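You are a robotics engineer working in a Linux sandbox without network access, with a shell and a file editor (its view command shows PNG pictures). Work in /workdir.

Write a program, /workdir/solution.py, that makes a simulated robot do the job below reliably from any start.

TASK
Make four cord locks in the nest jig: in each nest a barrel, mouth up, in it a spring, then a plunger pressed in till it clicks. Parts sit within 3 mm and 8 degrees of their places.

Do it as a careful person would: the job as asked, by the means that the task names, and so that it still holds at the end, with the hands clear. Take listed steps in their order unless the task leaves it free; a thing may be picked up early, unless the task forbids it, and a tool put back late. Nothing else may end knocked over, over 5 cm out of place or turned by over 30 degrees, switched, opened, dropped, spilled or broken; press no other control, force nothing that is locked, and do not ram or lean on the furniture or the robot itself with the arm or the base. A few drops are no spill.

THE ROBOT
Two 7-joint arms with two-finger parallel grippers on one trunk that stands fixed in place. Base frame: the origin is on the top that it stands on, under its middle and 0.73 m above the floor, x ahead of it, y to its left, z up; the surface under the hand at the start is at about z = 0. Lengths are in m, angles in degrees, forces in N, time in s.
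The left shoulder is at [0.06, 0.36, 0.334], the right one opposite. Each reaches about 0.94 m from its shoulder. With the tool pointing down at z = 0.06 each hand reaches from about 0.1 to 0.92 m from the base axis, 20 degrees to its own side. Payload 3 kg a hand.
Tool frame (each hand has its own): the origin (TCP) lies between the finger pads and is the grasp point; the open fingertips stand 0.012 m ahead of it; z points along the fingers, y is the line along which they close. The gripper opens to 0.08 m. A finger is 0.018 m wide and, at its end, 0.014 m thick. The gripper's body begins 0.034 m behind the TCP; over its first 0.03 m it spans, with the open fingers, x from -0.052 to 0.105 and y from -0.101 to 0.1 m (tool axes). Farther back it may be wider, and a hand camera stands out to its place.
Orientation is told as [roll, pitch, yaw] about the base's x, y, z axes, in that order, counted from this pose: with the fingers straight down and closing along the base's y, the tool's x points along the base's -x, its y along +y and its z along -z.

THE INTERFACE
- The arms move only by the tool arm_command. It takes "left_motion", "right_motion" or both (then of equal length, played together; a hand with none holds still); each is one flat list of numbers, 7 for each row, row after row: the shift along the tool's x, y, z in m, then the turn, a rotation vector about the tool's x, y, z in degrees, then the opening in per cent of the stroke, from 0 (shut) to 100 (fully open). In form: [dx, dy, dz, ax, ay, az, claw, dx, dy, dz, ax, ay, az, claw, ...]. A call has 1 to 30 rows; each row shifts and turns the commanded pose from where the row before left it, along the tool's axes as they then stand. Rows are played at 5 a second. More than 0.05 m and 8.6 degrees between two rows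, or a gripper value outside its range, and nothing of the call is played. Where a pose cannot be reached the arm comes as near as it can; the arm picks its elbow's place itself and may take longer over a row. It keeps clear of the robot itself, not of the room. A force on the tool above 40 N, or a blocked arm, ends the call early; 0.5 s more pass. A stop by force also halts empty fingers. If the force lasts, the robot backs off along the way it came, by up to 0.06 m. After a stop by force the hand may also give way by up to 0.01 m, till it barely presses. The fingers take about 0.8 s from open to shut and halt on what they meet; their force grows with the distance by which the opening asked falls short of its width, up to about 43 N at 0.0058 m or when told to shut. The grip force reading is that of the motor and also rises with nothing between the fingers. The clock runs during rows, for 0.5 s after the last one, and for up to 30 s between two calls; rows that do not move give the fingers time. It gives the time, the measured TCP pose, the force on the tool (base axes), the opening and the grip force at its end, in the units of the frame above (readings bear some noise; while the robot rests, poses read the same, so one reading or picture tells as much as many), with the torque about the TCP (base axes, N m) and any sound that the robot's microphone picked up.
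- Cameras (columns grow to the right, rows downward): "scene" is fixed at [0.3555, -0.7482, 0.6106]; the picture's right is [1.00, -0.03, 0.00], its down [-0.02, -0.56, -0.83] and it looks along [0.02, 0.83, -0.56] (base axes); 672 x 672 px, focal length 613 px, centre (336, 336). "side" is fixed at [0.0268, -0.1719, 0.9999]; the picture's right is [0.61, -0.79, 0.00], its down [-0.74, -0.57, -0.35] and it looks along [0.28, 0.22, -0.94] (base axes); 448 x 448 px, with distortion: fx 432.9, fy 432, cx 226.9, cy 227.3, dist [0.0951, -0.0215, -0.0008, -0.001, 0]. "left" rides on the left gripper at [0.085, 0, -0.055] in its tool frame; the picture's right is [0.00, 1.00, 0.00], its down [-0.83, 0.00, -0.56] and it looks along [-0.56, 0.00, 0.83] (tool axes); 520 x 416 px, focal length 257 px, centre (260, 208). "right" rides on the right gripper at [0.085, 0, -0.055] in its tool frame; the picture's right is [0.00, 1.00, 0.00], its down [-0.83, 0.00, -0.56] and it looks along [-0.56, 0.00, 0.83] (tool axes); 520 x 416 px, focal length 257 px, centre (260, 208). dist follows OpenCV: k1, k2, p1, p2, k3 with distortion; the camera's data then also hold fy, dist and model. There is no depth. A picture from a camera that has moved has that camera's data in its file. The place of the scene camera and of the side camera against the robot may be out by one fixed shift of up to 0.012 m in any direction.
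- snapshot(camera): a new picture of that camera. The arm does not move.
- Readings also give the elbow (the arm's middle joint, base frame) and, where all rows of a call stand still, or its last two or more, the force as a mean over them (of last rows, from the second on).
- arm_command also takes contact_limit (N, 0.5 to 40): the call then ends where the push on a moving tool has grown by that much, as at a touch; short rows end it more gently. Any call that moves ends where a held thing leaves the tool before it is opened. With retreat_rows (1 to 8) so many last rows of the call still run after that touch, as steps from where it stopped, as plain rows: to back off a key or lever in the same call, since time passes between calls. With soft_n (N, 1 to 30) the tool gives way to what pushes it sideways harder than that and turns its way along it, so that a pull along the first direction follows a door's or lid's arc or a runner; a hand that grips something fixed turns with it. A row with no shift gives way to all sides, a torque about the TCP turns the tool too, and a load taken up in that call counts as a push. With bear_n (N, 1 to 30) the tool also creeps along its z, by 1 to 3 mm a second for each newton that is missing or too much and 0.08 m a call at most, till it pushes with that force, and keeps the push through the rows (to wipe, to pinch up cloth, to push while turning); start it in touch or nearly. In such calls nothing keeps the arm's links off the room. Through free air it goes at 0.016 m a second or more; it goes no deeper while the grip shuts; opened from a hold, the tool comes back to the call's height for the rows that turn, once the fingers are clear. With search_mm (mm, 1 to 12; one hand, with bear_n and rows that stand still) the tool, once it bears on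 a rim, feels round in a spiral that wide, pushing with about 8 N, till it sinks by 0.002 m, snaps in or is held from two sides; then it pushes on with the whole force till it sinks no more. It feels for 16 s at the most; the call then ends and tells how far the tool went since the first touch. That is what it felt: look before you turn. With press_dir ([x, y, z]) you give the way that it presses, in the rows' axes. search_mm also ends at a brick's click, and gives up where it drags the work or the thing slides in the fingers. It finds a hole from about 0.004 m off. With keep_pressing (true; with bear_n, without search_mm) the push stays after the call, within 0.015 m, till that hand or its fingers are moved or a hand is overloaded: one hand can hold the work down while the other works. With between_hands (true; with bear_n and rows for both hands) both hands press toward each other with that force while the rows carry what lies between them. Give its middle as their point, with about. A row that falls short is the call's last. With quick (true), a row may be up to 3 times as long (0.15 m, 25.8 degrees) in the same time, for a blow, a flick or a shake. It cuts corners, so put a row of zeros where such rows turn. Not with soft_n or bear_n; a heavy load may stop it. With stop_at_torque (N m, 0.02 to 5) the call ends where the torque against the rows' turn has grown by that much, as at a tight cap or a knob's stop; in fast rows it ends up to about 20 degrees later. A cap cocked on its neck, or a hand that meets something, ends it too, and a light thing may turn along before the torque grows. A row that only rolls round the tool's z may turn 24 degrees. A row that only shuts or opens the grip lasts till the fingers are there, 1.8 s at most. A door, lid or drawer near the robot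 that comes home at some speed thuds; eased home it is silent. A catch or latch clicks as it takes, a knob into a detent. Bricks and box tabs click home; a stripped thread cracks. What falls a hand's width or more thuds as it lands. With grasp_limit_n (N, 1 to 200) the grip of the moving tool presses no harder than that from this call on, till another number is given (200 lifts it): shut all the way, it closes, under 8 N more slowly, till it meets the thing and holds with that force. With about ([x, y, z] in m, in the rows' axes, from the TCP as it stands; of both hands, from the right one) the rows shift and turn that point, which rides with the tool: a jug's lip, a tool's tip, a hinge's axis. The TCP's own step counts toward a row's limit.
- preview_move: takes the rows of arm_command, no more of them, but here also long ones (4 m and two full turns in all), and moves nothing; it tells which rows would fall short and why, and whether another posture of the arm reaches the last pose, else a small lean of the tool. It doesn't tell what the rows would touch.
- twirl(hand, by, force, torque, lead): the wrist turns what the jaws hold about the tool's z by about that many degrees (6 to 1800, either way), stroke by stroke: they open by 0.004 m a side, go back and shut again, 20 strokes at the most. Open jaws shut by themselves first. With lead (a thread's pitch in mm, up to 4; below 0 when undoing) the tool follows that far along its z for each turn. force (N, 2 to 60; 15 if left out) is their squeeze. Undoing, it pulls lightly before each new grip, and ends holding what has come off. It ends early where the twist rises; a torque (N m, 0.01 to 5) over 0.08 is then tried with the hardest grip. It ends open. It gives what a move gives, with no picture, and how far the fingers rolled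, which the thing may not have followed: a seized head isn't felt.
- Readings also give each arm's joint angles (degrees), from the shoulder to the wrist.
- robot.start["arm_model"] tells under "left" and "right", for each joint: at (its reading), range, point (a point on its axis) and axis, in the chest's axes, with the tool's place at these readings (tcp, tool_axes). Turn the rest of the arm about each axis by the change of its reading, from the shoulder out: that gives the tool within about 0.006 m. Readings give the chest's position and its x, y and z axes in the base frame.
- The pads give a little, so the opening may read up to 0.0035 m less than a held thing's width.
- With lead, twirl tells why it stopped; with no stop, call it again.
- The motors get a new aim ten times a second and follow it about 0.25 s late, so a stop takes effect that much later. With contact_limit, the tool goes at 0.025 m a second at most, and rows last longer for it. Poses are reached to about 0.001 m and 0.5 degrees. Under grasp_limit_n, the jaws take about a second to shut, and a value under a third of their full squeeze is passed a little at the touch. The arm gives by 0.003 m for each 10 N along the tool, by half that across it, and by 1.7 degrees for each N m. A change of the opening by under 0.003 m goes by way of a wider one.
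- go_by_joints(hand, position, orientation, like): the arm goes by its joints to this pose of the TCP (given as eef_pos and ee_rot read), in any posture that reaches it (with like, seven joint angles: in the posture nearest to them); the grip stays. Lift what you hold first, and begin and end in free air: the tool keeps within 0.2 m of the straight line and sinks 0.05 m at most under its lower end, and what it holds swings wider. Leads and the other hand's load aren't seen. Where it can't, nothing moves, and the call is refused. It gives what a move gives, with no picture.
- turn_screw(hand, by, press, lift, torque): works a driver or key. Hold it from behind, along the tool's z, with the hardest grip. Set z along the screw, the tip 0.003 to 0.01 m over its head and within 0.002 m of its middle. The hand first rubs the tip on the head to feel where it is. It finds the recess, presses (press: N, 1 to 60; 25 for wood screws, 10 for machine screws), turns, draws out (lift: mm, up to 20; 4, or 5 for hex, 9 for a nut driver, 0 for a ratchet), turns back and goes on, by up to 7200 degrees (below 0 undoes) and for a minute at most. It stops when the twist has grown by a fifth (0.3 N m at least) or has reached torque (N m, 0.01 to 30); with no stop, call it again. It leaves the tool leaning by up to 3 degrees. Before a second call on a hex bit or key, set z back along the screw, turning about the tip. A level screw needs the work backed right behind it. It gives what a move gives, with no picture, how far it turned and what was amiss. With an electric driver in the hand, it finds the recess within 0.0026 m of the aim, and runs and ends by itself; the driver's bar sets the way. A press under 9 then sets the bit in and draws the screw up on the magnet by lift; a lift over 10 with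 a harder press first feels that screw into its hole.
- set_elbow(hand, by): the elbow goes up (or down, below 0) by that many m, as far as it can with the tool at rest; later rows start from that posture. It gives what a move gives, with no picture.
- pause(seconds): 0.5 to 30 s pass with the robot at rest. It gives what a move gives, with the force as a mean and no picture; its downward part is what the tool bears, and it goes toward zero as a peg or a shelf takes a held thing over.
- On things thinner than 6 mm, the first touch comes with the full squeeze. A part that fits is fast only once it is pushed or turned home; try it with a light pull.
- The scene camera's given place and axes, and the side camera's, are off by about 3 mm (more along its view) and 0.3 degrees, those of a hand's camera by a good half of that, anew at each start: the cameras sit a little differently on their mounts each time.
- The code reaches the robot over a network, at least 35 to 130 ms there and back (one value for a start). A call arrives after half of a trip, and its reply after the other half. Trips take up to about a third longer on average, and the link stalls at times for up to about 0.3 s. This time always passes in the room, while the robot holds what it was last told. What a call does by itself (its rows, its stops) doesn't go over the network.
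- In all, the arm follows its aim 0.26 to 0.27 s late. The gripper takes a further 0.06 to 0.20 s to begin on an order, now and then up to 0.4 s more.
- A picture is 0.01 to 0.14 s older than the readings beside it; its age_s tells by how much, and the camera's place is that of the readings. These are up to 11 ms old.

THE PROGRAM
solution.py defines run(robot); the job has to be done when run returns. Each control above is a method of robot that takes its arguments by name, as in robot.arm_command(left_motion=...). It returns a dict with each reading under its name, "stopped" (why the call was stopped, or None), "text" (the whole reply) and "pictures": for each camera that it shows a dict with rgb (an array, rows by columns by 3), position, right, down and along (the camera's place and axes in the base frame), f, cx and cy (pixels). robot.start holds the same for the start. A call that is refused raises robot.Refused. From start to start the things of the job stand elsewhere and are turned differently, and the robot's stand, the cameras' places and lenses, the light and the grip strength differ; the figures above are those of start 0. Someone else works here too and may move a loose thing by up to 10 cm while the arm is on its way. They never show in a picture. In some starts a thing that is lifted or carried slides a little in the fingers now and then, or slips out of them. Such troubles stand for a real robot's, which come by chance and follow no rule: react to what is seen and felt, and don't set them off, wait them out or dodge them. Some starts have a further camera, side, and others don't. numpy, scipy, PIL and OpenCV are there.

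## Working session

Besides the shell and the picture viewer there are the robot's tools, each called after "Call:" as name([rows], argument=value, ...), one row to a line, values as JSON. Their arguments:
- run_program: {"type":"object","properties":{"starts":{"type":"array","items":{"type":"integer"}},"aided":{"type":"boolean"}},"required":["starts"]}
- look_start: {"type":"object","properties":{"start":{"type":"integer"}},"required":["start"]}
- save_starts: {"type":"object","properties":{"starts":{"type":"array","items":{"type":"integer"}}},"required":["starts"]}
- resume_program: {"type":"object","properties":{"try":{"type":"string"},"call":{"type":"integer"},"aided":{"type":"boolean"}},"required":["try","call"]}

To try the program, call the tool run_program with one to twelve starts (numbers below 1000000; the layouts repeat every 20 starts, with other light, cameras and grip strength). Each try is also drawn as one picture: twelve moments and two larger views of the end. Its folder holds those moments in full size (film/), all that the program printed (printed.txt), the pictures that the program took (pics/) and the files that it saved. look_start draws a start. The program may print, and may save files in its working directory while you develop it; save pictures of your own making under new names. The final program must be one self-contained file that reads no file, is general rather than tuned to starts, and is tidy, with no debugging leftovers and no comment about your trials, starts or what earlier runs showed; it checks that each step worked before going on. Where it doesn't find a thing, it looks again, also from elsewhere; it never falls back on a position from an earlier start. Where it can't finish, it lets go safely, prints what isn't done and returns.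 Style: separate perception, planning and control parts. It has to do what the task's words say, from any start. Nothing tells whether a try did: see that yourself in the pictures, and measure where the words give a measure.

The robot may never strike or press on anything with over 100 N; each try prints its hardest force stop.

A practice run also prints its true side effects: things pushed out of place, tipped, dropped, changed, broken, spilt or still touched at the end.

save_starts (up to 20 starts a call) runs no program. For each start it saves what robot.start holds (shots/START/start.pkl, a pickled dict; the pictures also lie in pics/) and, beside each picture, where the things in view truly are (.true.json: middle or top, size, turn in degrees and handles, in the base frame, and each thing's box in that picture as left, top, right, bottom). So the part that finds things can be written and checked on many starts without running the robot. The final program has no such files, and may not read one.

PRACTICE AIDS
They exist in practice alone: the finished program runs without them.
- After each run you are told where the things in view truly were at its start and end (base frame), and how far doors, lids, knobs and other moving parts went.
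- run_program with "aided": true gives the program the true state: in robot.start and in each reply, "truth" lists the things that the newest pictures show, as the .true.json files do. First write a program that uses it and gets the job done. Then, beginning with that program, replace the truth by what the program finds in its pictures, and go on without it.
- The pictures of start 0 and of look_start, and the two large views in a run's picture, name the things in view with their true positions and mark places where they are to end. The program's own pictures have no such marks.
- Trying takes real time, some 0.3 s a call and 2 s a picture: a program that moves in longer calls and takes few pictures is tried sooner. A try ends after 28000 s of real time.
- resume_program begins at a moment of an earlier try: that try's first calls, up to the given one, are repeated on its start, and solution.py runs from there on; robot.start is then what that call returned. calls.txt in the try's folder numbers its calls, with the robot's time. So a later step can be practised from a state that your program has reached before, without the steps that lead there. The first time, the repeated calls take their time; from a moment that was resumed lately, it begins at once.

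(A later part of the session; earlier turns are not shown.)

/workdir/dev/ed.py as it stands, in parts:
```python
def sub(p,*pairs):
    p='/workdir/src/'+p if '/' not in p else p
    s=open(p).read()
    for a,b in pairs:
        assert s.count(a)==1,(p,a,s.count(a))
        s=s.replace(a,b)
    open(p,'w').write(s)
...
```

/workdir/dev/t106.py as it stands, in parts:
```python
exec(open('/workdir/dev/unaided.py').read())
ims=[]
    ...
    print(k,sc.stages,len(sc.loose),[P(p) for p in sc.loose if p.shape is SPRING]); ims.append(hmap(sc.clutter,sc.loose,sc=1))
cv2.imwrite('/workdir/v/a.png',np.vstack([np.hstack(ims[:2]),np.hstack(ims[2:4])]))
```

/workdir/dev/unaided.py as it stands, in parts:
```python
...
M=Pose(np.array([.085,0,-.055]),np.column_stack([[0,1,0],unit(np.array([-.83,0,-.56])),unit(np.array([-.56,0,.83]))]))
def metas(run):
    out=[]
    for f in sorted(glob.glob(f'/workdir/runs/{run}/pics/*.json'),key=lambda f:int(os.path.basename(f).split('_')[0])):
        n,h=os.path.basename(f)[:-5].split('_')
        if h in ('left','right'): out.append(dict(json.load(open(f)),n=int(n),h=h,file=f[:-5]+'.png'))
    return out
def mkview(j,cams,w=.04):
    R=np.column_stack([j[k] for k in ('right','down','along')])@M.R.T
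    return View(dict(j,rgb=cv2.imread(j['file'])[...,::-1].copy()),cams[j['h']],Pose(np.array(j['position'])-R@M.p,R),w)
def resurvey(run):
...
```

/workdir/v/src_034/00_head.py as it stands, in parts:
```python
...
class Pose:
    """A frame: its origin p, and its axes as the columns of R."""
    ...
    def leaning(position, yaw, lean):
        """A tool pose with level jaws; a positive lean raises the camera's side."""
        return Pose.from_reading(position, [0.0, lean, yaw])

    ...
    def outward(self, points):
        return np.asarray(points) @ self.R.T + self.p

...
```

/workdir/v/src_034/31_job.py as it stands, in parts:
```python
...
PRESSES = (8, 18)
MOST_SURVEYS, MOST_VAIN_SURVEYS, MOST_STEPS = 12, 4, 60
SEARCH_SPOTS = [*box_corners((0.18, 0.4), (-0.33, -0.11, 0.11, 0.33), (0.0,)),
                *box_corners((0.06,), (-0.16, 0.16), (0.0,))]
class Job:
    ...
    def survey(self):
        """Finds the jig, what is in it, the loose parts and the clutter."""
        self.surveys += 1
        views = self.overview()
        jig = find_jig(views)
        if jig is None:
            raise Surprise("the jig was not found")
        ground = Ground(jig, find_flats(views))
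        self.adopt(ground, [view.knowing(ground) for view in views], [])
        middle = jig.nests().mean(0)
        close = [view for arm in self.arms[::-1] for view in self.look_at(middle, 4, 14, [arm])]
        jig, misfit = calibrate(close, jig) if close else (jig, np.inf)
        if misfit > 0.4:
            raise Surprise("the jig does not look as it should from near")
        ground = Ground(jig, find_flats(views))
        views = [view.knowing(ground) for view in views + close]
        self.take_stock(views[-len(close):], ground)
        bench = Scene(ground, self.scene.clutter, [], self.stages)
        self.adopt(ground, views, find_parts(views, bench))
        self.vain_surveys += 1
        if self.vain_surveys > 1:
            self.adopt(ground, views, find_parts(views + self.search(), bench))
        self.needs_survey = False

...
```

```bash
cd /workdir && sed -n 40,113p src/14_close.py; cat > dev/t108.py <<'E'
exec(open('/workdir/dev/unaided.py').read())
ims=[]
for run in sys.argv[1:]:
    m=metas(run); first=Pose.leaning([.54,-.44,.34],180,10).outward(M.p)
    ks=[i for i,j in enumerate(m) if j['h']=='right' and np.linalg.norm(j['position']-first)<.01][1:]
    for k in ks:
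        row=[]
        for j in m[k-3:k]:
            im=(255*(cv2.imread(j['file'])/255.)**.7).astype(np.uint8); cv2.putText(im,f"{run} {j['n']}",(4,18),0,.6,(0,255,255),2); row.append(im)
        ims.append(np.hstack(row))
cv2.imwrite('/workdir/v/a.png',np.vstack(ims))
E
python dev/t108.py 034_start505 022_start311
```

```text
        matcher = Matcher(views, rest.centre, scene.ground, scene.parts(but=guess), by_bore=True)
        rest = matcher.best_at_rest([BARREL])
    if rest.tilt == 90:
        rest = matcher.refine(rest, level=rest.shape is SPRING)
    else:
        rest = matcher.place(rest, 0.002)
    free = matcher.refine(matcher.best(rest.shape, LYING_AXES + SLANTED_AXES, rest.centre, 0.004))
    # A barrel is round enough to rest in any attitude; the other parts seldom lean.
    margin = 0 if rest.shape is BARREL else 0.1 * max(rest.score, 4 * rest.shape.radius ** 2)
    better = free.score > rest.score + margin
    return free if better and angle_between(free.axis, rest.axis) > 18 else rest


def relocate(views, part, scene):
    matcher = Matcher(views, part.centre, scene.ground, scene.parts(but=part))
    return matcher.place(part, reach=np.array([0.005, 0.005, 0.0]))


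def count_in_nest(view, nest, load=None):
    """How many parts a view shows in a nest; None if it has no good sight of that."""
    barrel, spring, plunger = (seated(shape, nest) for shape in ASSEMBLY)
    top = barrel.at(BARREL.height)
    slant = angle_between(unit(view.eye.p - top), UP)
    outline = view.stencil([barrel.centre + 0.9 * (barrel.points - barrel.centre)])
    hidden = ~view.clear | view.stencil(load.carried_by(view.tool).hulls if load else [], grow=4)
    if (slant > 44 or view.pixel_size(top) > 0.001 or hidden[outline].any()
            or sample(~hidden, view.project(barrel.points[None])).min() < 1):
        return None
    grey, mouth = view.grey, view.stencil([top + 0.8 * BORE_RADIUS * RING])
    body = grey[outline & ~view.stencil([top + BORE_RADIUS * RING], grow=1)]
    steel = np.percentile(sample(grey, view.project(nest + 0.021 * RING[None])), 75)
    if np.percentile(grey[mouth], 10) > 0.65 * np.median(body):
        patch = Patch(view, plunger.centre, view.clear, [nest])
        if np.median(body) < 0.43 * steel and patch.outline_quality(plunger) > 0.45:
            return 3
        return 0
    if np.percentile(body, 75) > 0.43 * steel:
        return 0
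    # The barrel has some play, so the darkest of several places is taken to miss its bright rim.
    coils = np.argwhere(mouth & view.stencil(spring.hulls))[:, ::-1]
    shifts = view.project(top + 0.001 * RING) - view.project(top)
    shine = sample(grey, coils + shifts[:, None]).mean(1).min() / np.median(body) - 0.38
    if abs(shine) < 0.014 * (slant - 29):
        return None
    return 2 if shine > 0 else 1


def count_by_vote(views, nest):
    counts = [count for view in views if (count := count_in_nest(view, nest)) is not None]
    return max(counts, key=counts.count, default=None)


def barrel_is_upright(views, nest, ground):
    matcher = Matcher(views, seated(BARREL, nest).centre, ground, by_bore=True)
    return matcher.best(BARREL, RESTING_AXES[BARREL] + SLANTED_AXES, reach=0.002).tilt == 0


def sag(views, load):
    """How far a held part seems to have slid in the fingers, seen against several backgrounds."""
    view = views[-1]
    part = load.carried_by(view.tool)
    patches = [Patch(replace(view, picture={**view.picture, "rgb": other.picture["rgb"]}),
                     part.centre, view.clear) for other in views]
    patch = patches[-1]
    if load.shape is SPRING:
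        lines = np.min([other.thin_lines for other in patches], 0)
        usual = np.median(lines[sample(view.stencil(part.hulls), patch.pixels) > 0]) + 1e-3
        coils = np.clip(2 * lines / usual - 1, -1, 0.7) * patch.usable
        terms = [(coils, patch.covers(part).max(0))]
    else:
        terms = zip(np.mean([other.edges for other in patches], 0), drawn_edges(patch.covers(part)))
    drops = np.linspace(-0.005, 0.006, 45)
    pixels = view.project(part.centre + drops[None, :, None] * view.tool.R[:, 2]) - patch.corner
    return drops[sample(correlate(terms), pixels).argmax()]
```

View /workdir/v/a.png

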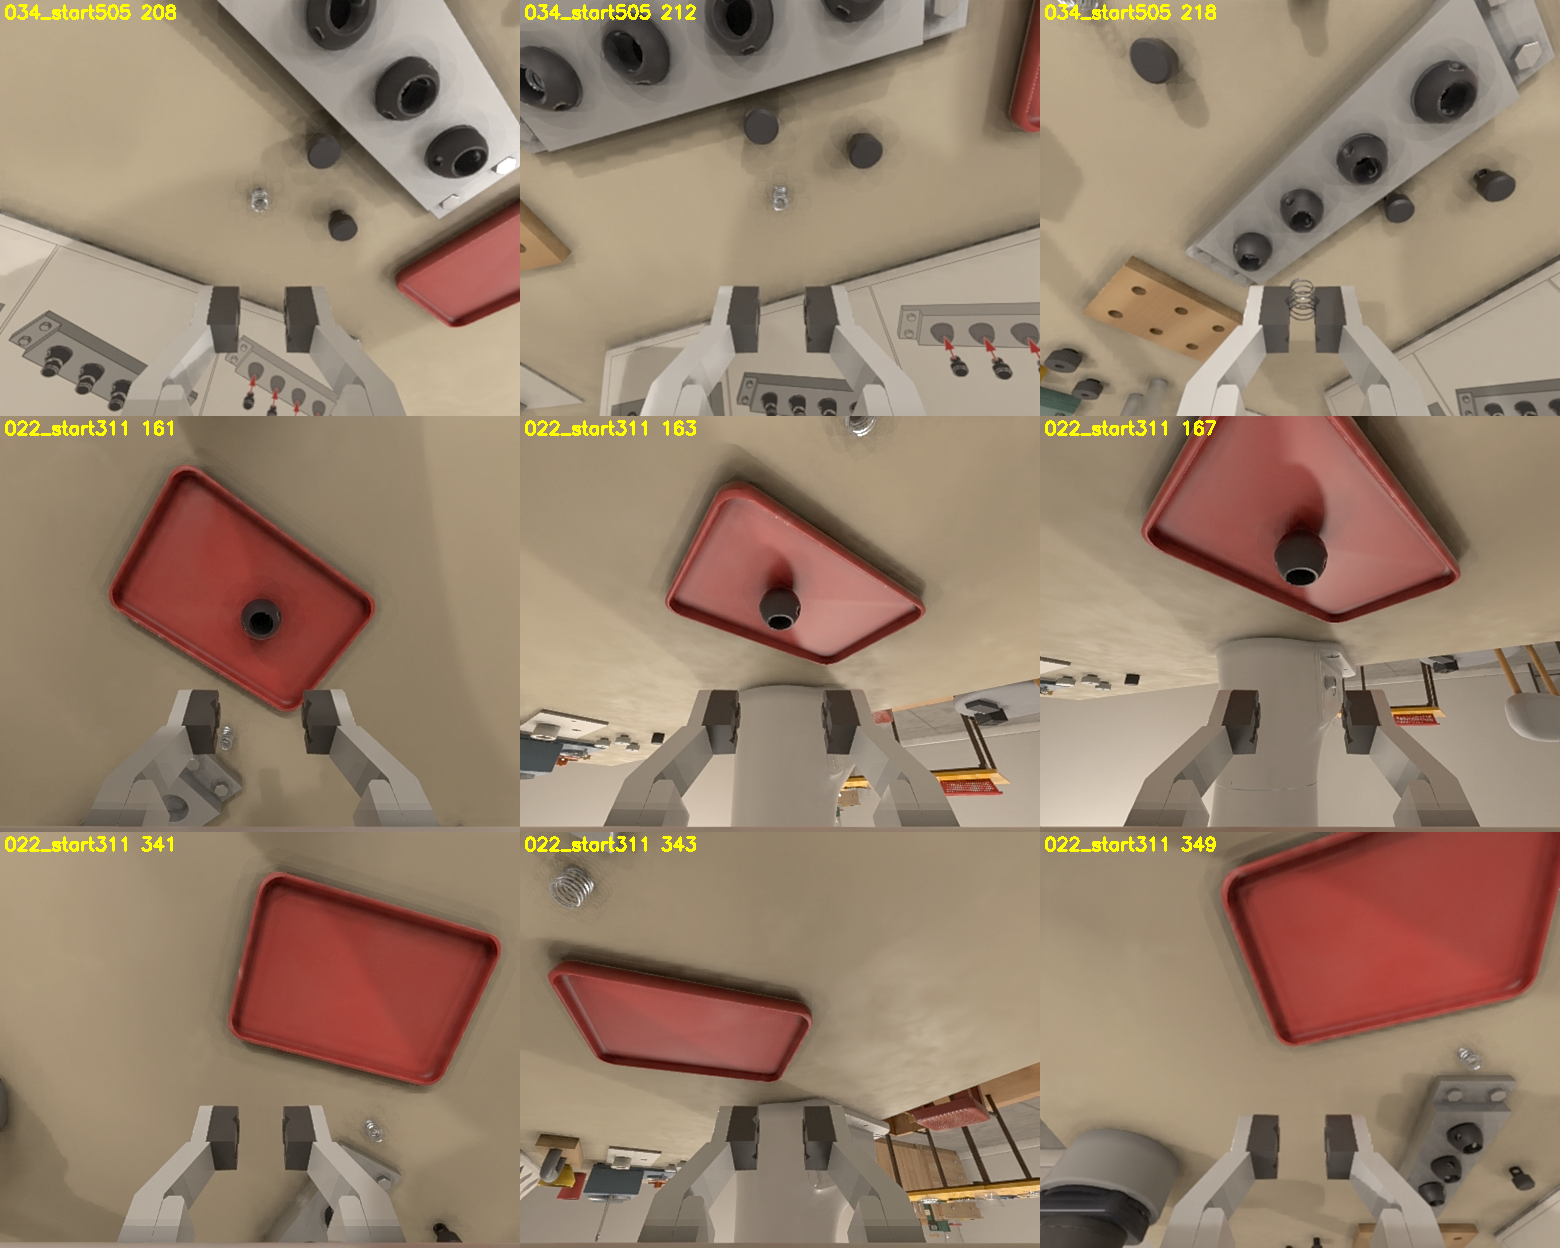

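```bash
cd /workdir && python - <<'E'
import sys; sys.path.insert(0,'dev')
from ed import sub
sub('31_job.py',
 ("MOST_SURVEYS, MOST_VAIN_SURVEYS, MOST_STEPS = 12, 4, 60\n",
  "MOST_SURVEYS, MOST_STEPS = 12, 60\n# After so many surveys without progress, the bench is searched from near, or a part is given up.\nMOST_PLAIN_SURVEYS, MOST_VAIN_SURVEYS = 2, 5\n"),
 ("        if self.vain_surveys > 1:\n","        if self.vain_surveys > MOST_PLAIN_SURVEYS:\n"))
E
cat src/*.py > solution.py; python dev/lint.py; diff solution.py v/solution_034.py; cp solution.py v/solution_037.py; rm -rf v/src_037; cp -r src v/src_037
```

```text
once: []
2170 lines; >100: 0 >105: 0 >110: 0 100
1834,1836c1834
< MOST_SURVEYS, MOST_STEPS = 12, 60
< # After so many surveys without progress, the bench is searched from near, or a part is given up.
< MOST_PLAIN_SURVEYS, MOST_VAIN_SURVEYS = 2, 5
---
> MOST_SURVEYS, MOST_VAIN_SURVEYS, MOST_STEPS = 12, 4, 60
1933c1931
<         if self.vain_surveys > MOST_PLAIN_SURVEYS:
---
>         if self.vain_surveys > 1:
```

Call:
run_program(starts=[600,601,602,603,604,605,606,607,608,609,610,611])

```text
start 600: the program ran to its end; ended at 606 s after 421 calls; force stops 0; side effects: none; picture: runs/037_start600/film.png
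truly, at the start (base frame, m): big ball barrel middle [0.164, -0.046, 0.012], turned 107.0 degrees; big ball barrel middle [0.389, -0.036, 0.012], turned -152.0 degrees; big ball barrel middle [0.255, -0.036, 0.012], turned -39.0 degrees; short steel spring middle [0.427, 0.07, 0.003], turned 121.0 degrees; big ball barrel middle [0.207, 0.052, 0.012], turned 166.0 degrees; short steel spring middle [0.145, -0.154, 0.003], turned -47.0 degrees; big plunger middle [0.182, -0.113, 0.01], turned -10.0 degrees; big plunger middle [0.385, -0.096, 0.01], turned 121.0 degrees; big plunger middle [0.197, -0.223, 0.01], turned -63.0 degrees; big plunger middle [0.454, -0.23, 0.01], turned -85.0 degrees; set of cord locks leaflet middle [0.559, 0.074, 0.133], turned -89.0 degrees; short steel spring coils middle [0.427, 0.07, 0.01], slid to 0.0 (shut 0.0, open 0.007); spacer sleeve middle [0.375, -0.34, 0.038], turned 90.0 degrees; spring and plunger holder middle [0.33, -0.195, 0.006], turned -90.0 degrees; short steel spring coils middle [0.311, -0.173, 0.016], slid to 0.0 (shut 0.0, open 0.007); spacer sleeve middle [0.375, -0.4, 0.038], turned 90.0 degrees
truly, at the end (base frame, m): big ball barrel middle [0.305, 0.068, 0.02], turned 78.0 degrees; big ball barrel middle [0.305, -0.068, 0.02], turned -154.0 degrees; big ball barrel middle [0.305, -0.023, 0.02], turned -98.0 degrees; short steel spring middle [0.305, 0.067, 0.014], turned 166.0 degrees; big ball barrel middle [0.305, 0.023, 0.02], turned 150.0 degrees; big plunger middle [0.305, -0.023, 0.033], turned 37.0 degrees; big plunger middle [0.305, -0.068, 0.033], turned 166.0 degrees; big plunger middle [0.305, 0.023, 0.033], turned -93.0 degrees; big plunger middle [0.305, 0.068, 0.033], turned -25.0 degrees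; palm press leaflet middle [0.554, -0.54, 0.133], turned -90.0 degrees; spacer sleeve middle [0.375, -0.4, 0.038], turned 90.0 degrees; spacer sleeve middle [0.375, -0.34, 0.038], turned 90.0 degrees; steel ram middle [0.38, -0.755, 0.057], turned 90.0 degrees; black thumb nut middle [0.315, -0.395, 0.008], turned 90.0 degrees; funnel and spout holder middle [0.335, 0.69, 0.009], turned -90.0 degrees; green press bridge middle [0.315, -0.68, 0.012], turned 0.0 degrees
truly, parts that move: short steel spring coils slides from 0 (shut) to 7 (open) mm: 0 at the start, 0 to 0.5 on the way, 0.3 at the end
Setback: the plunger is not where it was seen.
All four cord locks are made.

start 601: the program ran to its end; ended at 519 s after 347 calls; force stops 0; side effects: none; picture: runs/037_start601/film.png
truly, at the start (base frame, m): big ball barrel middle [0.294, 0.137, 0.016], turned 79.0 degrees; big ball barrel middle [0.398, 0.207, 0.012], turned 71.0 degrees; big ball barrel middle [0.379, -0.12, 0.012], turned -19.0 degrees; big ball barrel middle [0.179, -0.014, 0.012], turned 45.0 degrees; short steel spring middle [0.409, -0.406, 0.003], turned 102.0 degrees; big plunger middle [0.201, -0.122, 0.01], turned 138.0 degrees; big plunger middle [0.257, -0.085, 0.01], turned 22.0 degrees; big plunger middle [0.206, -0.165, 0.01], turned -29.0 degrees; big plunger middle [0.407, -0.061, 0.01], turned -167.0 degrees; set of cord locks leaflet middle [0.587, -0.082, 0.133], turned -98.0 degrees; short steel spring coils middle [0.409, -0.406, 0.01], slid to 0.0 (shut 0.0, open 0.007); spacer sleeve middle [0.375, -0.44, 0.038], turned 90.0 degrees; spacer sleeve middle [0.375, -0.5, 0.038], turned 90.0 degrees; short steel spring coils middle [0.388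, -0.202, 0.01], slid to 0.0 (shut 0.0, open 0.007); short steel spring coils middle [0.407, -0.166, 0.01], slid to 0.0 (shut 0.0, open 0.007); spring and plunger holder middle [0.33, -0.295, 0.006], turned -90.0 degrees
truly, at the end (base frame, m): big ball barrel middle [0.306, -0.033, 0.02], turned 79.0 degrees; big ball barrel middle [0.305, -0.123, 0.02], turned -19.0 degrees; big ball barrel middle [0.305, -0.167, 0.02], turned 27.0 degrees; big ball barrel middle [0.305, -0.077, 0.02], turned 88.0 degrees; short steel spring middle [0.306, -0.034, 0.014], turned 176.0 degrees; big plunger middle [0.305, -0.123, 0.033], turned 152.0 degrees; big plunger middle [0.305, -0.167, 0.033], turned -23.0 degrees; big plunger middle [0.306, -0.033, 0.033], turned 1.0 degrees; big plunger middle [0.305, -0.077, 0.033], turned 148.0 degrees; spacer sleeve middle [0.375, -0.5, 0.038], turned 90.0 degrees; palm press leaflet middle [0.554, -0.64, 0.133], turned -90.0 degrees; spacer sleeve middle [0.375, -0.44, 0.038], turned 90.0 degrees; black thumb nut middle [0.315, -0.495, 0.008], turned 90.0 degrees; funnel and spout holder middle [0.335, 0.59, 0.009], turned -90.0 degrees; brass nest die middle [0.255, -0.505, 0.01], turned 90.0 degrees; black thumb nut middle [0.27, -0.44, 0.008], turned 90.0 degrees
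truly, parts that move: short steel spring coils slides from 0 (shut) to 7 (open) mm: 0 at the start, 0 to 0.5 on the way, 0.3 at the end
All four cord locks are made.

start 602: the program ran to its end; ended at 640 s after 414 calls; force stops 0; side effects: none; picture: runs/037_start602/film.png
truly, at the start (base frame, m): big ball barrel middle [0.405, -0.028, 0.012], turned -136.0 degrees; short steel spring middle [0.357, 0.154, 0.003], turned -143.0 degrees; big ball barrel middle [0.176, 0.15, 0.012], turned 128.0 degrees; short steel spring middle [0.22, -0.236, 0.003], turned 152.0 degrees; big ball barrel middle [0.235, 0.052, 0.012], turned -145.0 degrees; short steel spring middle [0.188, 0.041, 0.003], turned 91.0 degrees; big ball barrel middle [0.412, 0.101, 0.012], turned -135.0 degrees; short steel spring middle [0.254, -0.068, 0.003], turned -120.0 degrees; big plunger middle [0.407, 0.042, 0.01], turned 105.0 degrees; big plunger middle [0.555, -0.163, 0.01], turned 9.0 degrees; big plunger middle [0.168, -0.126, 0.01], turned -172.0 degrees; big plunger middle [0.424, -0.241, 0.01], turned 48.0 degrees; set of cord locks leaflet middle [0.547, 0.102, 0.133], turned -89.0 degrees; spacer sleeve middle [0.375, -0.29, 0.038], turned 90.0 degrees; spacer sleeve middle [0.375, -0.35, 0.038], turned 90.0 degrees; palm press leaflet middle [0.554, -0.49, 0.133], turned -90.0 degrees
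truly, at the end (base frame, m): big ball barrel middle [0.305, 0.073, 0.02], turned -78.0 degrees; big ball barrel middle [0.305, 0.118, 0.02], turned 99.0 degrees; big ball barrel middle [0.305, -0.018, 0.02], turned 171.0 degrees; big ball barrel middle [0.305, 0.028, 0.02], turned -75.0 degrees; big plunger middle [0.305, -0.018, 0.033], turned 59.0 degrees; big plunger middle [0.305, 0.118, 0.033], turned 55.0 degrees; big plunger middle [0.305, 0.028, 0.033], turned -141.0 degrees; big plunger middle [0.305, 0.073, 0.033], turned 108.0 degrees; palm press leaflet middle [0.554, -0.49, 0.133], turned -90.0 degrees; steel ram middle [0.38, -0.705, 0.057], turned 90.0 degrees; spacer sleeve middle [0.375, -0.35, 0.038], turned 90.0 degrees; green press bridge middle [0.315, -0.63, 0.012], turned 0.0 degrees; ram holder middle [0.38, -0.705, 0.019], turned -90.0 degrees; spacer sleeve middle [0.375, -0.29, 0.038], turned 90.0 degrees; black thumb nut middle [0.315, -0.345, 0.008], turned 90.0 degrees; brass nest die middle [0.255, -0.355, 0.01], turned 90.0 degrees
truly, parts that move: short steel spring coils slides from 0 (shut) to 7 (open) mm: 0 at the start, 0 to 0.5 on the way, 0.3 at the end
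Setback: the barrel slipped out of the fingers.
All four cord locks are made.

start 603: the program ran to its end; ended at 633 s after 421 calls; force stops 0; side effects: none; picture: runs/037_start603/film.png
truly, at the start (base frame, m): big ball barrel middle [0.186, -0.104, 0.012], turned -74.0 degrees; big ball barrel middle [0.102, 0.129, 0.012], turned -176.0 degrees; big ball barrel middle [0.283, 0.324, 0.012], turned -21.0 degrees; big ball barrel middle [0.32, 0.275, 0.012], turned -85.0 degrees; big plunger middle [0.346, 0.055, 0.01], turned -36.0 degrees; big plunger middle [0.386, 0.002, 0.01], turned 42.0 degrees; big plunger middle [0.346, -0.057, 0.01], turned -127.0 degrees; big plunger middle [0.326, 0.103, 0.01], turned -7.0 degrees; set of cord locks leaflet middle [0.529, -0.043, 0.133], turned -90.0 degrees; red barrel tray middle [0.265, 0.195, 0.006], turned -90.0 degrees; spacer sleeve middle [0.325, -0.34, 0.038], turned 90.0 degrees; palm press leaflet middle [0.504, -0.54, 0.133], turned -90.0 degrees; spring and plunger holder middle [0.28, -0.195, 0.006], turned -90.0 degrees; spacer sleeve middle [0.325, -0.4, 0.038], turned 90.0 degrees
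truly, at the end (base frame, m): big ball barrel middle [0.255, -0.068, 0.02], turned -61.0 degrees; big ball barrel middle [0.255, 0.023, 0.02], turned -106.0 degrees; big ball barrel middle [0.255, -0.022, 0.02], turned 25.0 degrees; big ball barrel middle [0.255, 0.068, 0.02], turned -70.0 degrees; short steel spring middle [0.255, 0.024, 0.014], turned 50.0 degrees; big plunger middle [0.255, -0.068, 0.033], turned -36.0 degrees; big plunger middle [0.255, 0.068, 0.033], turned 102.0 degrees; big plunger middle [0.255, -0.022, 0.033], turned -81.0 degrees; big plunger middle [0.255, 0.023, 0.033], turned 8.0 degrees; palm press leaflet middle [0.504, -0.54, 0.133], turned -90.0 degrees; spacer sleeve middle [0.325, -0.4, 0.038], turned 90.0 degrees; spacer sleeve middle [0.325, -0.34, 0.038], turned 90.0 degrees; steel ram middle [0.33, -0.755, 0.057], turned 90.0 degrees; black thumb nut middle [0.265, -0.395, 0.008], turned 90.0 degrees; funnel and spout holder middle [0.285, 0.69, 0.009], turned -90.0 degrees; green press bridge middle [0.265, -0.68, 0.012], turned 0.0 degrees
truly, parts that move: short steel spring coils slides from 0 (shut) to 7 (open) mm: 0 at the start, 0 to 0.5 on the way, 0.3 at the end
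Setback: the fingers did not close on the barrel.
All four cord locks are made.

start 604: the program ran to its end; ended at 636 s after 383 calls; force stops 0; side effects: none; picture: runs/037_start604/film.png
truly, at the start (base frame, m): big ball barrel middle [0.239, 0.103, 0.016], turned 159.0 degrees; big ball barrel middle [0.43, 0.127, 0.012], turned -91.0 degrees; big ball barrel middle [0.086, 0.046, 0.012], turned -16.0 degrees; big ball barrel middle [0.062, 0.125, 0.012], turned -25.0 degrees; short steel spring middle [0.358, -0.005, 0.003], turned 113.0 degrees; big plunger middle [0.126, -0.154, 0.01], turned 59.0 degrees; big plunger middle [0.191, -0.049, 0.01], turned -63.0 degrees; big plunger middle [0.303, -0.107, 0.01], turned -82.0 degrees; big plunger middle [0.098, -0.087, 0.01], turned -168.0 degrees; set of cord locks leaflet middle [0.501, -0.12, 0.133], turned -86.0 degrees; short steel spring coils middle [0.358, -0.005, 0.01], slid to 0.0 (shut 0.0, open 0.007); short steel spring coils middle [0.321, -0.036, 0.01], slid to 0.0 (shut 0.0, open 0.007); spring and plunger holder middle [0.28, -0.245, 0.006], turned -90.0 degrees; spacer sleeve middle [0.325, -0.39, 0.038], turned 90.0 degrees; spacer sleeve middle [0.325, -0.45, 0.038], turned 90.0 degrees
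truly, at the end (base frame, m): big ball barrel middle [0.255, -0.073, 0.02], turned 160.0 degrees; big ball barrel middle [0.255, -0.117, 0.02], turned -132.0 degrees; big ball barrel middle [0.255, -0.027, 0.02], turned 30.0 degrees; big ball barrel middle [0.255, 0.017, 0.02], turned 20.0 degrees; big plunger middle [0.255, -0.027, 0.033], turned 88.0 degrees; big plunger middle [0.255, -0.117, 0.033], turned -18.0 degrees; big plunger middle [0.255, 0.017, 0.033], turned -141.0 degrees; big plunger middle [0.255, -0.073, 0.033], turned 163.0 degrees; palm press leaflet middle [0.504, -0.59, 0.133], turned -90.0 degrees; spacer sleeve middle [0.325, -0.45, 0.038], turned 90.0 degrees; spacer sleeve middle [0.325, -0.39, 0.038], turned 90.0 degrees; black thumb nut middle [0.265, -0.445, 0.008], turned 90.0 degrees; steel ram middle [0.33, -0.805, 0.057], turned 90.0 degrees; black thumb nut middle [0.22, -0.39, 0.008], turned 90.0 degrees; green press bridge middle [0.265, -0.73, 0.012], turned 0.0 degrees
truly, parts that move: short steel spring coils slides from 0 (shut) to 7 (open) mm: 0 at the start, 0 to 0.5 on the way, 0.3 at the end
All four cord locks are made.

start 605: the program ran to its end; ended at 805 s after 556 calls; force stops 0; side effects: none; picture: runs/037_start605/film.png
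truly, at the start (base frame, m): big ball barrel middle [0.152, -0.024, 0.012], turned 50.0 degrees; short steel spring middle [0.193, -0.213, 0.003], turned -34.0 degrees; big ball barrel middle [0.195, 0.097, 0.012], turned 114.0 degrees; short steel spring middle [0.169, 0.032, 0.003], turned 59.0 degrees; big ball barrel middle [0.34, 0.342, 0.012], turned 49.0 degrees; short steel spring middle [0.397, 0.065, 0.003], turned -176.0 degrees; big ball barrel middle [0.365, 0.025, 0.012], turned -179.0 degrees; short steel spring middle [0.374, -0.079, 0.003], turned -49.0 degrees; big plunger middle [0.376, 0.116, 0.01], turned -1.0 degrees; big plunger middle [0.206, 0.036, 0.01], turned 118.0 degrees; big plunger middle [0.349, 0.068, 0.01], turned 45.0 degrees; big plunger middle [0.229, 0.103, 0.01], turned 97.0 degrees; set of cord locks leaflet middle [0.593, 0.063, 0.133], turned -80.0 degrees; red barrel tray middle [0.315, 0.245, 0.006], turned -90.0 degrees; spacer sleeve middle [0.375, -0.29, 0.038], turned 90.0 degrees; palm press leaflet middle [0.554, -0.49, 0.133], turned -90.0 degrees
truly, at the end (base frame, m): big ball barrel middle [0.305, 0.072, 0.02], turned 1.0 degrees; big ball barrel middle [0.304, 0.028, 0.02], turned 161.0 degrees; big ball barrel middle [0.305, 0.118, 0.02], turned -43.0 degrees; big ball barrel middle [0.305, -0.018, 0.02], turned -162.0 degrees; big plunger middle [0.304, 0.028, 0.033], turned 179.0 degrees; big plunger middle [0.305, -0.018, 0.033], turned 149.0 degrees; big plunger middle [0.305, 0.072, 0.033], turned 45.0 degrees; big plunger middle [0.305, 0.118, 0.033], turned 1.0 degrees; palm press leaflet middle [0.554, -0.49, 0.133], turned -90.0 degrees; steel ram middle [0.38, -0.705, 0.057], turned 90.0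 degrees; spacer sleeve middle [0.375, -0.35, 0.038], turned 90.0 degrees; green press bridge middle [0.315, -0.63, 0.012], turned 0.0 degrees; ram holder middle [0.38, -0.705, 0.019], turned -90.0 degrees; spacer sleeve middle [0.375, -0.29, 0.038], turned 90.0 degrees; black thumb nut middle [0.315, -0.345, 0.008], turned 90.0 degrees; brass nest die middle [0.255, -0.355, 0.01], turned 90.0 degrees
truly, parts that move: short steel spring coils slides from 0 (shut) to 7 (open) mm: 0 at the start, 0 to 0.9 on the way, 0.3 at the end
Setback: the fingers did not close on the plunger.
Setback: the plunger has slid in the fingers.
Setback: the plunger has slid in the fingers.
Setback: the plunger has slid in the fingers.
All four cord locks are made.

start 606: the program ran to its end; ended at 500 s after 348 calls; force stops 0; side effects: none; picture: runs/037_start606/film.png
truly, at the start (base frame, m): big ball barrel middle [0.393, 0.039, 0.012], turned 167.0 degrees; short steel spring middle [0.175, -0.109, 0.003], turned -158.0 degrees; big ball barrel middle [0.181, 0.076, 0.012], turned -119.0 degrees; short steel spring middle [0.177, -0.174, 0.003], turned -20.0 degrees; big ball barrel middle [0.451, 0.211, 0.012], turned -43.0 degrees; short steel spring middle [0.406, -0.122, 0.003], turned -54.0 degrees; big ball barrel middle [0.376, 0.087, 0.012], turned -176.0 degrees; short steel spring middle [0.384, -0.071, 0.003], turned 25.0 degrees; big plunger middle [0.135, -0.088, 0.01], turned -176.0 degrees; big plunger middle [0.122, -0.014, 0.01], turned 28.0 degrees; big plunger middle [0.411, -0.292, 0.01], turned 120.0 degrees; big plunger middle [0.207, -0.033, 0.01], turned 21.0 degrees; spacer sleeve middle [0.375, -0.34, 0.038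], turned 90.0 degrees; set of cord locks leaflet middle [0.569, -0.047, 0.133], turned -96.0 degrees; spacer sleeve middle [0.375, -0.4, 0.038], turned 90.0 degrees; palm press leaflet middle [0.554, -0.54, 0.133], turned -90.0 degrees
truly, at the end (base frame, m): big ball barrel middle [0.305, -0.066, 0.02], turned -180.0 degrees; big ball barrel middle [0.305, 0.023, 0.02], turned -72.0 degrees; big ball barrel middle [0.305, 0.068, 0.02], turned -105.0 degrees; big ball barrel middle [0.305, -0.022, 0.02], turned -132.0 degrees; big plunger middle [0.305, 0.023, 0.033], turned -131.0 degrees; big plunger middle [0.305, -0.022, 0.033], turned 73.0 degrees; big plunger middle [0.305, 0.068, 0.033], turned 180.0 degrees; big plunger middle [0.305, -0.066, 0.033], turned 51.0 degrees; palm press leaflet middle [0.554, -0.54, 0.133], turned -90.0 degrees; spacer sleeve middle [0.375, -0.4, 0.038], turned 90.0 degrees; spacer sleeve middle [0.375, -0.34, 0.038], turned 90.0 degrees; steel ram middle [0.38, -0.755, 0.057], turned 90.0 degrees; black thumb nut middle [0.315, -0.395, 0.008], turned 90.0 degrees; green press bridge middle [0.315, -0.68, 0.012], turned 0.0 degrees; brass nest die middle [0.255, -0.405, 0.01], turned 90.0 degrees; ram holder middle [0.38, -0.755, 0.019], turned -90.0 degrees
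truly, parts that move: short steel spring coils slides from 0 (shut) to 7 (open) mm: 0 at the start, 0 to 0.5 on the way, 0.3 at the end
All four cord locks are made.

start 607: the program ran to its end; ended at 661 s after 430 calls; force stops 0; side effects: none; picture: runs/037_start607/film.png
truly, at the start (base frame, m): big ball barrel middle [0.23, 0.035, 0.012], turned -110.0 degrees; short steel spring middle [0.198, -0.133, 0.003], turned 161.0 degrees; big ball barrel middle [0.409, -0.01, 0.012], turned 86.0 degrees; short steel spring middle [0.154, -0.19, 0.003], turned -104.0 degrees; big ball barrel middle [0.384, 0.284, 0.012], turned 24.0 degrees; short steel spring middle [0.276, -0.262, 0.003], turned 173.0 degrees; big ball barrel middle [0.213, -0.034, 0.012], turned 130.0 degrees; short steel spring middle [0.376, -0.27, 0.003], turned 81.0 degrees; big plunger middle [0.374, -0.083, 0.01], turned 27.0 degrees; big plunger middle [0.404, 0.038, 0.01], turned -78.0 degrees; big plunger middle [0.131, -0.255, 0.01], turned -143.0 degrees; big plunger middle [0.483, -0.233, 0.01], turned 74.0 degrees; set of cord locks leaflet middle [0.585, 0.025, 0.133], turned -101.0 degrees; spacer sleeve middle [0.375, -0.34, 0.038], turned 90.0 degrees; short steel spring coils middle [0.376, -0.27, 0.01], slid to 0.0 (shut 0.0, open 0.007); spacer sleeve middle [0.375, -0.4, 0.038], turned 90.0 degrees
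truly, at the end (base frame, m): big ball barrel middle [0.306, -0.067, 0.02], turned -120.0 degrees; big ball barrel middle [0.306, 0.067, 0.02], turned 42.0 degrees; big ball barrel middle [0.306, 0.023, 0.02], turned -124.0 degrees; big ball barrel middle [0.305, -0.022, 0.02], turned 84.0 degrees; big plunger middle [0.305, -0.022, 0.033], turned -33.0 degrees; big plunger middle [0.306, -0.067, 0.033], turned -122.0 degrees; big plunger middle [0.306, 0.067, 0.033], turned -143.0 degrees; big plunger middle [0.306, 0.023, 0.033], turned 104.0 degrees; palm press leaflet middle [0.554, -0.54, 0.133], turned -90.0 degrees; spacer sleeve middle [0.375, -0.4, 0.038], turned 90.0 degrees; spacer sleeve middle [0.375, -0.34, 0.038], turned 90.0 degrees; steel ram middle [0.38, -0.755, 0.057], turned 90.0 degrees; black thumb nut middle [0.315, -0.395, 0.008], turned 90.0 degrees; funnel and spout holder middle [0.335, 0.69, 0.009], turned -90.0 degrees; green press bridge middle [0.315, -0.68, 0.012], turned 0.0 degrees; brass nest die middle [0.255, -0.405, 0.01], turned 90.0 degrees
truly, parts that move: short steel spring coils slides from 0 (shut) to 7 (open) mm: 0 at the start, 0 to 0.5 on the way, 0.3 at the end
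Setback: the barrel is not where it was seen.
All four cord locks are made.

start 608: the program ran to its end; ended at 517 s after 370 calls; force stops 0; side effects: none; picture: runs/037_start608/film.png
truly, at the start (base frame, m): big ball barrel middle [0.49, 0.279, 0.012], turned -34.0 degrees; big ball barrel middle [0.35, -0.109, 0.012], turned 124.0 degrees; short steel spring middle [0.382, -0.004, 0.003], turned 38.0 degrees; big ball barrel middle [0.112, 0.229, 0.012], turned 28.0 degrees; big ball barrel middle [0.178, 0.073, 0.012], turned 66.0 degrees; big plunger middle [0.241, -0.003, 0.01], turned -117.0 degrees; big plunger middle [0.192, 0.014, 0.01], turned 69.0 degrees; big plunger middle [0.183, -0.037, 0.01], turned -41.0 degrees; big plunger middle [0.158, -0.084, 0.01], turned 26.0 degrees; set of cord locks leaflet middle [0.591, -0.011, 0.133], turned -88.0 degrees; short steel spring coils middle [0.382, -0.004, 0.01], slid to 0.0 (shut 0.0, open 0.007); red barrel tray middle [0.315, 0.195, 0.006], turned -90.0 degrees; spring and plunger holder middle [0.33, -0.195, 0.006], turned -90.0 degrees; spacer sleeve middle [0.375, -0.34, 0.038], turned 90.0 degrees
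truly, at the end (base frame, m): big ball barrel middle [0.305, 0.022, 0.02], turned -95.0 degrees; big ball barrel middle [0.305, -0.068, 0.02], turned 141.0 degrees; big ball barrel middle [0.305, 0.068, 0.02], turned 119.0 degrees; big ball barrel middle [0.305, -0.023, 0.02], turned 81.0 degrees; big plunger middle [0.305, -0.068, 0.033], turned -72.0 degrees; big plunger middle [0.305, -0.023, 0.033], turned 83.0 degrees; big plunger middle [0.305, 0.022, 0.033], turned -12.0 degrees; big plunger middle [0.305, 0.068, 0.033], turned -80.0 degrees; palm press leaflet middle [0.554, -0.54, 0.133], turned -90.0 degrees; spacer sleeve middle [0.375, -0.4, 0.038], turned 90.0 degrees; spacer sleeve middle [0.375, -0.34, 0.038], turned 90.0 degrees; steel ram middle [0.38, -0.755, 0.057], turned 90.0 degrees; black thumb nut middle [0.315, -0.395, 0.008], turned 90.0 degrees; green press bridge middle [0.315, -0.68, 0.012], turned 0.0 degrees; brass nest die middle [0.255, -0.405, 0.01], turned 90.0 degrees; ram holder middle [0.38, -0.755, 0.019], turned -90.0 degrees
truly, parts that move: short steel spring coils slides from 0 (shut) to 7 (open) mm: 0 at the start, 0 to 0.5 on the way, 0.3 at the end
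Setback: the plunger has slid in the fingers.
All four cord locks are made.

start 609: the program ran to its end; ended at 623 s after 399 calls; force stops 0; side effects: none; picture: runs/037_start609/film.png
truly, at the start (base frame, m): big ball barrel middle [0.073, 0.16, 0.012], turned 63.0 degrees; big ball barrel middle [0.364, 0.054, 0.012], turned -106.0 degrees; big ball barrel middle [0.309, 0.305, 0.012], turned 31.0 degrees; big ball barrel middle [0.152, 0.045, 0.012], turned -71.0 degrees; short steel spring middle [0.373, -0.102, 0.003], turned -147.0 degrees; big plunger middle [0.323, -0.008, 0.01], turned 29.0 degrees; big plunger middle [0.185, -0.037, 0.01], turned -58.0 degrees; big plunger middle [0.113, -0.124, 0.01], turned 40.0 degrees; big plunger middle [0.268, -0.295, 0.01], turned -96.0 degrees; set of cord locks leaflet middle [0.533, -0.011, 0.133], turned -88.0 degrees; short steel spring coils middle [0.373, -0.102, 0.01], slid to 0.0 (shut 0.0, open 0.007); spring and plunger holder middle [0.28, -0.195, 0.006], turned -90.0 degrees; spacer sleeve middle [0.325, -0.34, 0.038], turned 90.0 degrees; red barrel tray middle [0.265, 0.195, 0.006], turned -90.0 degrees; spacer sleeve middle [0.325, -0.4, 0.038], turned 90.0 degrees
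truly, at the end (base frame, m): big ball barrel middle [0.255, 0.068, 0.02], turned 122.0 degrees; big ball barrel middle [0.255, -0.022, 0.02], turned -45.0 degrees; big ball barrel middle [0.256, 0.023, 0.02], turned -30.0 degrees; big ball barrel middle [0.255, -0.067, 0.02], turned -2.0 degrees; big plunger middle [0.255, -0.067, 0.033], turned -16.0 degrees; big plunger middle [0.255, -0.022, 0.033], turned -13.0 degrees; big plunger middle [0.255, 0.068, 0.033], turned -20.0 degrees; big plunger middle [0.256, 0.023, 0.033], turned 84.0 degrees; palm press leaflet middle [0.504, -0.54, 0.133], turned -90.0 degrees; spacer sleeve middle [0.325, -0.4, 0.038], turned 90.0 degrees; spacer sleeve middle [0.325, -0.34, 0.038], turned 90.0 degrees; steel ram middle [0.33, -0.755, 0.057], turned 90.0 degrees; black thumb nut middle [0.265, -0.395, 0.008], turned 90.0 degrees; funnel and spout holder middle [0.285, 0.69, 0.009], turned -90.0 degrees; green press bridge middle [0.265, -0.68, 0.012], turned 0.0 degrees; ram holder middle [0.33, -0.755, 0.019], turned -90.0 degrees
truly, parts that move: short steel spring coils slides from 0 (shut) to 7 (open) mm: 0 at the start, 0 to 0.5 on the way, 0.3 at the end
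All four cord locks are made.

start 610: the program ran to its end; ended at 542 s after 391 calls; force stops 0; side effects: none; picture: runs/037_start610/film.png
truly, at the start (base frame, m): big ball barrel middle [0.174, -0.122, 0.012], turned -146.0 degrees; big ball barrel middle [0.387, 0.062, 0.012], turned 40.0 degrees; big ball barrel middle [0.353, 0.319, 0.012], turned 67.0 degrees; big ball barrel middle [0.38, 0.271, 0.012], turned -163.0 degrees; short steel spring middle [0.278, -0.268, 0.003], turned 20.0 degrees; big plunger middle [0.233, 0.004, 0.01], turned -64.0 degrees; big plunger middle [0.389, -0.29, 0.01], turned -45.0 degrees; big plunger middle [0.235, -0.063, 0.01], turned -170.0 degrees; big plunger middle [0.355, -0.115, 0.01], turned 168.0 degrees; set of cord locks leaflet middle [0.568, 0.111, 0.133], turned -75.0 degrees; palm press leaflet middle [0.554, -0.54, 0.133], turned -90.0 degrees; spacer sleeve middle [0.375, -0.34, 0.038], turned 90.0 degrees; spacer sleeve middle [0.375, -0.4, 0.038], turned 90.0 degrees; short steel spring coils middle [0.433, -0.165, 0.01], slid to 0.0 (shut 0.0, open 0.007); red barrel tray middle [0.315, 0.195, 0.006], turned -90.0 degrees; black thumb nut middle [0.315, -0.395, 0.008], turned 90.0 degrees
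truly, at the end (base frame, m): big ball barrel middle [0.305, -0.023, 0.02], turned -116.0 degrees; big ball barrel middle [0.305, -0.067, 0.02], turned 9.0 degrees; big ball barrel middle [0.304, 0.023, 0.02], turned -27.0 degrees; short steel spring middle [0.305, 0.067, 0.014], turned 119.0 degrees; big ball barrel middle [0.305, 0.067, 0.02], turned -143.0 degrees; big plunger middle [0.305, -0.067, 0.033], turned -49.0 degrees; big plunger middle [0.305, 0.067, 0.033], turned 59.0 degrees; big plunger middle [0.305, -0.023, 0.033], turned -126.0 degrees; big plunger middle [0.304, 0.023, 0.033], turned 138.0 degrees; palm press leaflet middle [0.554, -0.54, 0.133], turned -90.0 degrees; spacer sleeve middle [0.375, -0.4, 0.038], turned 90.0 degrees; spacer sleeve middle [0.375, -0.34, 0.038], turned 90.0 degrees; steel ram middle [0.38, -0.755, 0.057], turned 90.0 degrees; black thumb nut middle [0.315, -0.395, 0.008], turned 90.0 degrees; funnel and spout holder middle [0.335, 0.69, 0.009], turned -90.0 degrees; green press bridge middle [0.315, -0.68, 0.012], turned 0.0 degrees
truly, parts that move: short steel spring coils slides from 0 (shut) to 7 (open) mm: 0 at the start, 0 to 0.5 on the way, 0.3 at the end
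Setback: the plunger has slid in the fingers.
All four cord locks are made.

start 611: the program ran to its end; ended at 534 s after 363 calls; force stops 0; side effects: none; picture: runs/037_start611/film.png
truly, at the start (base frame, m): big ball barrel middle [0.24, -0.059, 0.012], turned 9.0 degrees; short steel spring middle [0.354, -0.278, 0.003], turned -28.0 degrees; big ball barrel middle [0.149, -0.063, 0.012], turned 143.0 degrees; big ball barrel middle [0.214, 0.006, 0.012], turned 11.0 degrees; big ball barrel middle [0.235, 0.217, 0.016], turned -115.0 degrees; big plunger middle [0.198, -0.207, 0.01], turned 177.0 degrees; big plunger middle [0.399, 0.086, 0.01], turned -20.0 degrees; big plunger middle [0.396, -0.016, 0.01], turned -54.0 degrees; big plunger middle [0.157, -0.24, 0.01], turned -148.0 degrees; set of cord locks leaflet middle [0.562, 0.012, 0.133], turned -96.0 degrees; funnel and spout holder middle [0.335, 0.69, 0.009], turned -90.0 degrees; spacer sleeve middle [0.375, -0.34, 0.038], turned 90.0 degrees; short steel spring coils middle [0.354, -0.278, 0.01], slid to 0.0 (shut 0.0, open 0.007); yellow inlet funnel middle [0.335, 0.76, 0.031], turned 90.0 degrees; spring and plunger holder middle [0.33, -0.195, 0.006], turned -90.0 degrees; spacer sleeve middle [0.375, -0.4, 0.038], turned 90.0 degrees
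truly, at the end (base frame, m): big ball barrel middle [0.305, -0.022, 0.02], turned 54.0 degrees; big ball barrel middle [0.305, 0.022, 0.02], turned 99.0 degrees; big ball barrel middle [0.305, -0.068, 0.02], turned 6.0 degrees; big ball barrel middle [0.306, 0.067, 0.02], turned -59.0 degrees; big plunger middle [0.305, 0.022, 0.033], turned 147.0 degrees; big plunger middle [0.305, -0.022, 0.033], turned 40.0 degrees; big plunger middle [0.305, -0.068, 0.033], turned -85.0 degrees; big plunger middle [0.306, 0.067, 0.033], turned 92.0 degrees; palm press leaflet middle [0.554, -0.54, 0.133], turned -90.0 degrees; spacer sleeve middle [0.375, -0.4, 0.038], turned 90.0 degrees; spacer sleeve middle [0.375, -0.34, 0.038], turned 90.0 degrees; steel ram middle [0.38, -0.755, 0.057], turned 90.0 degrees; black thumb nut middle [0.315, -0.395, 0.008], turned 90.0 degrees; funnel and spout holder middle [0.335, 0.69, 0.009], turned -90.0 degrees; green press bridge middle [0.315, -0.68, 0.012], turned 0.0 degrees; brass nest die middle [0.255, -0.405, 0.01], turned 90.0 degrees
truly, parts that move: short steel spring coils slides from 0 (shut) to 7 (open) mm: 0 at the start, 0 to 0.5 on the way, 0.3 at the end
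All four cord locks are made.
```

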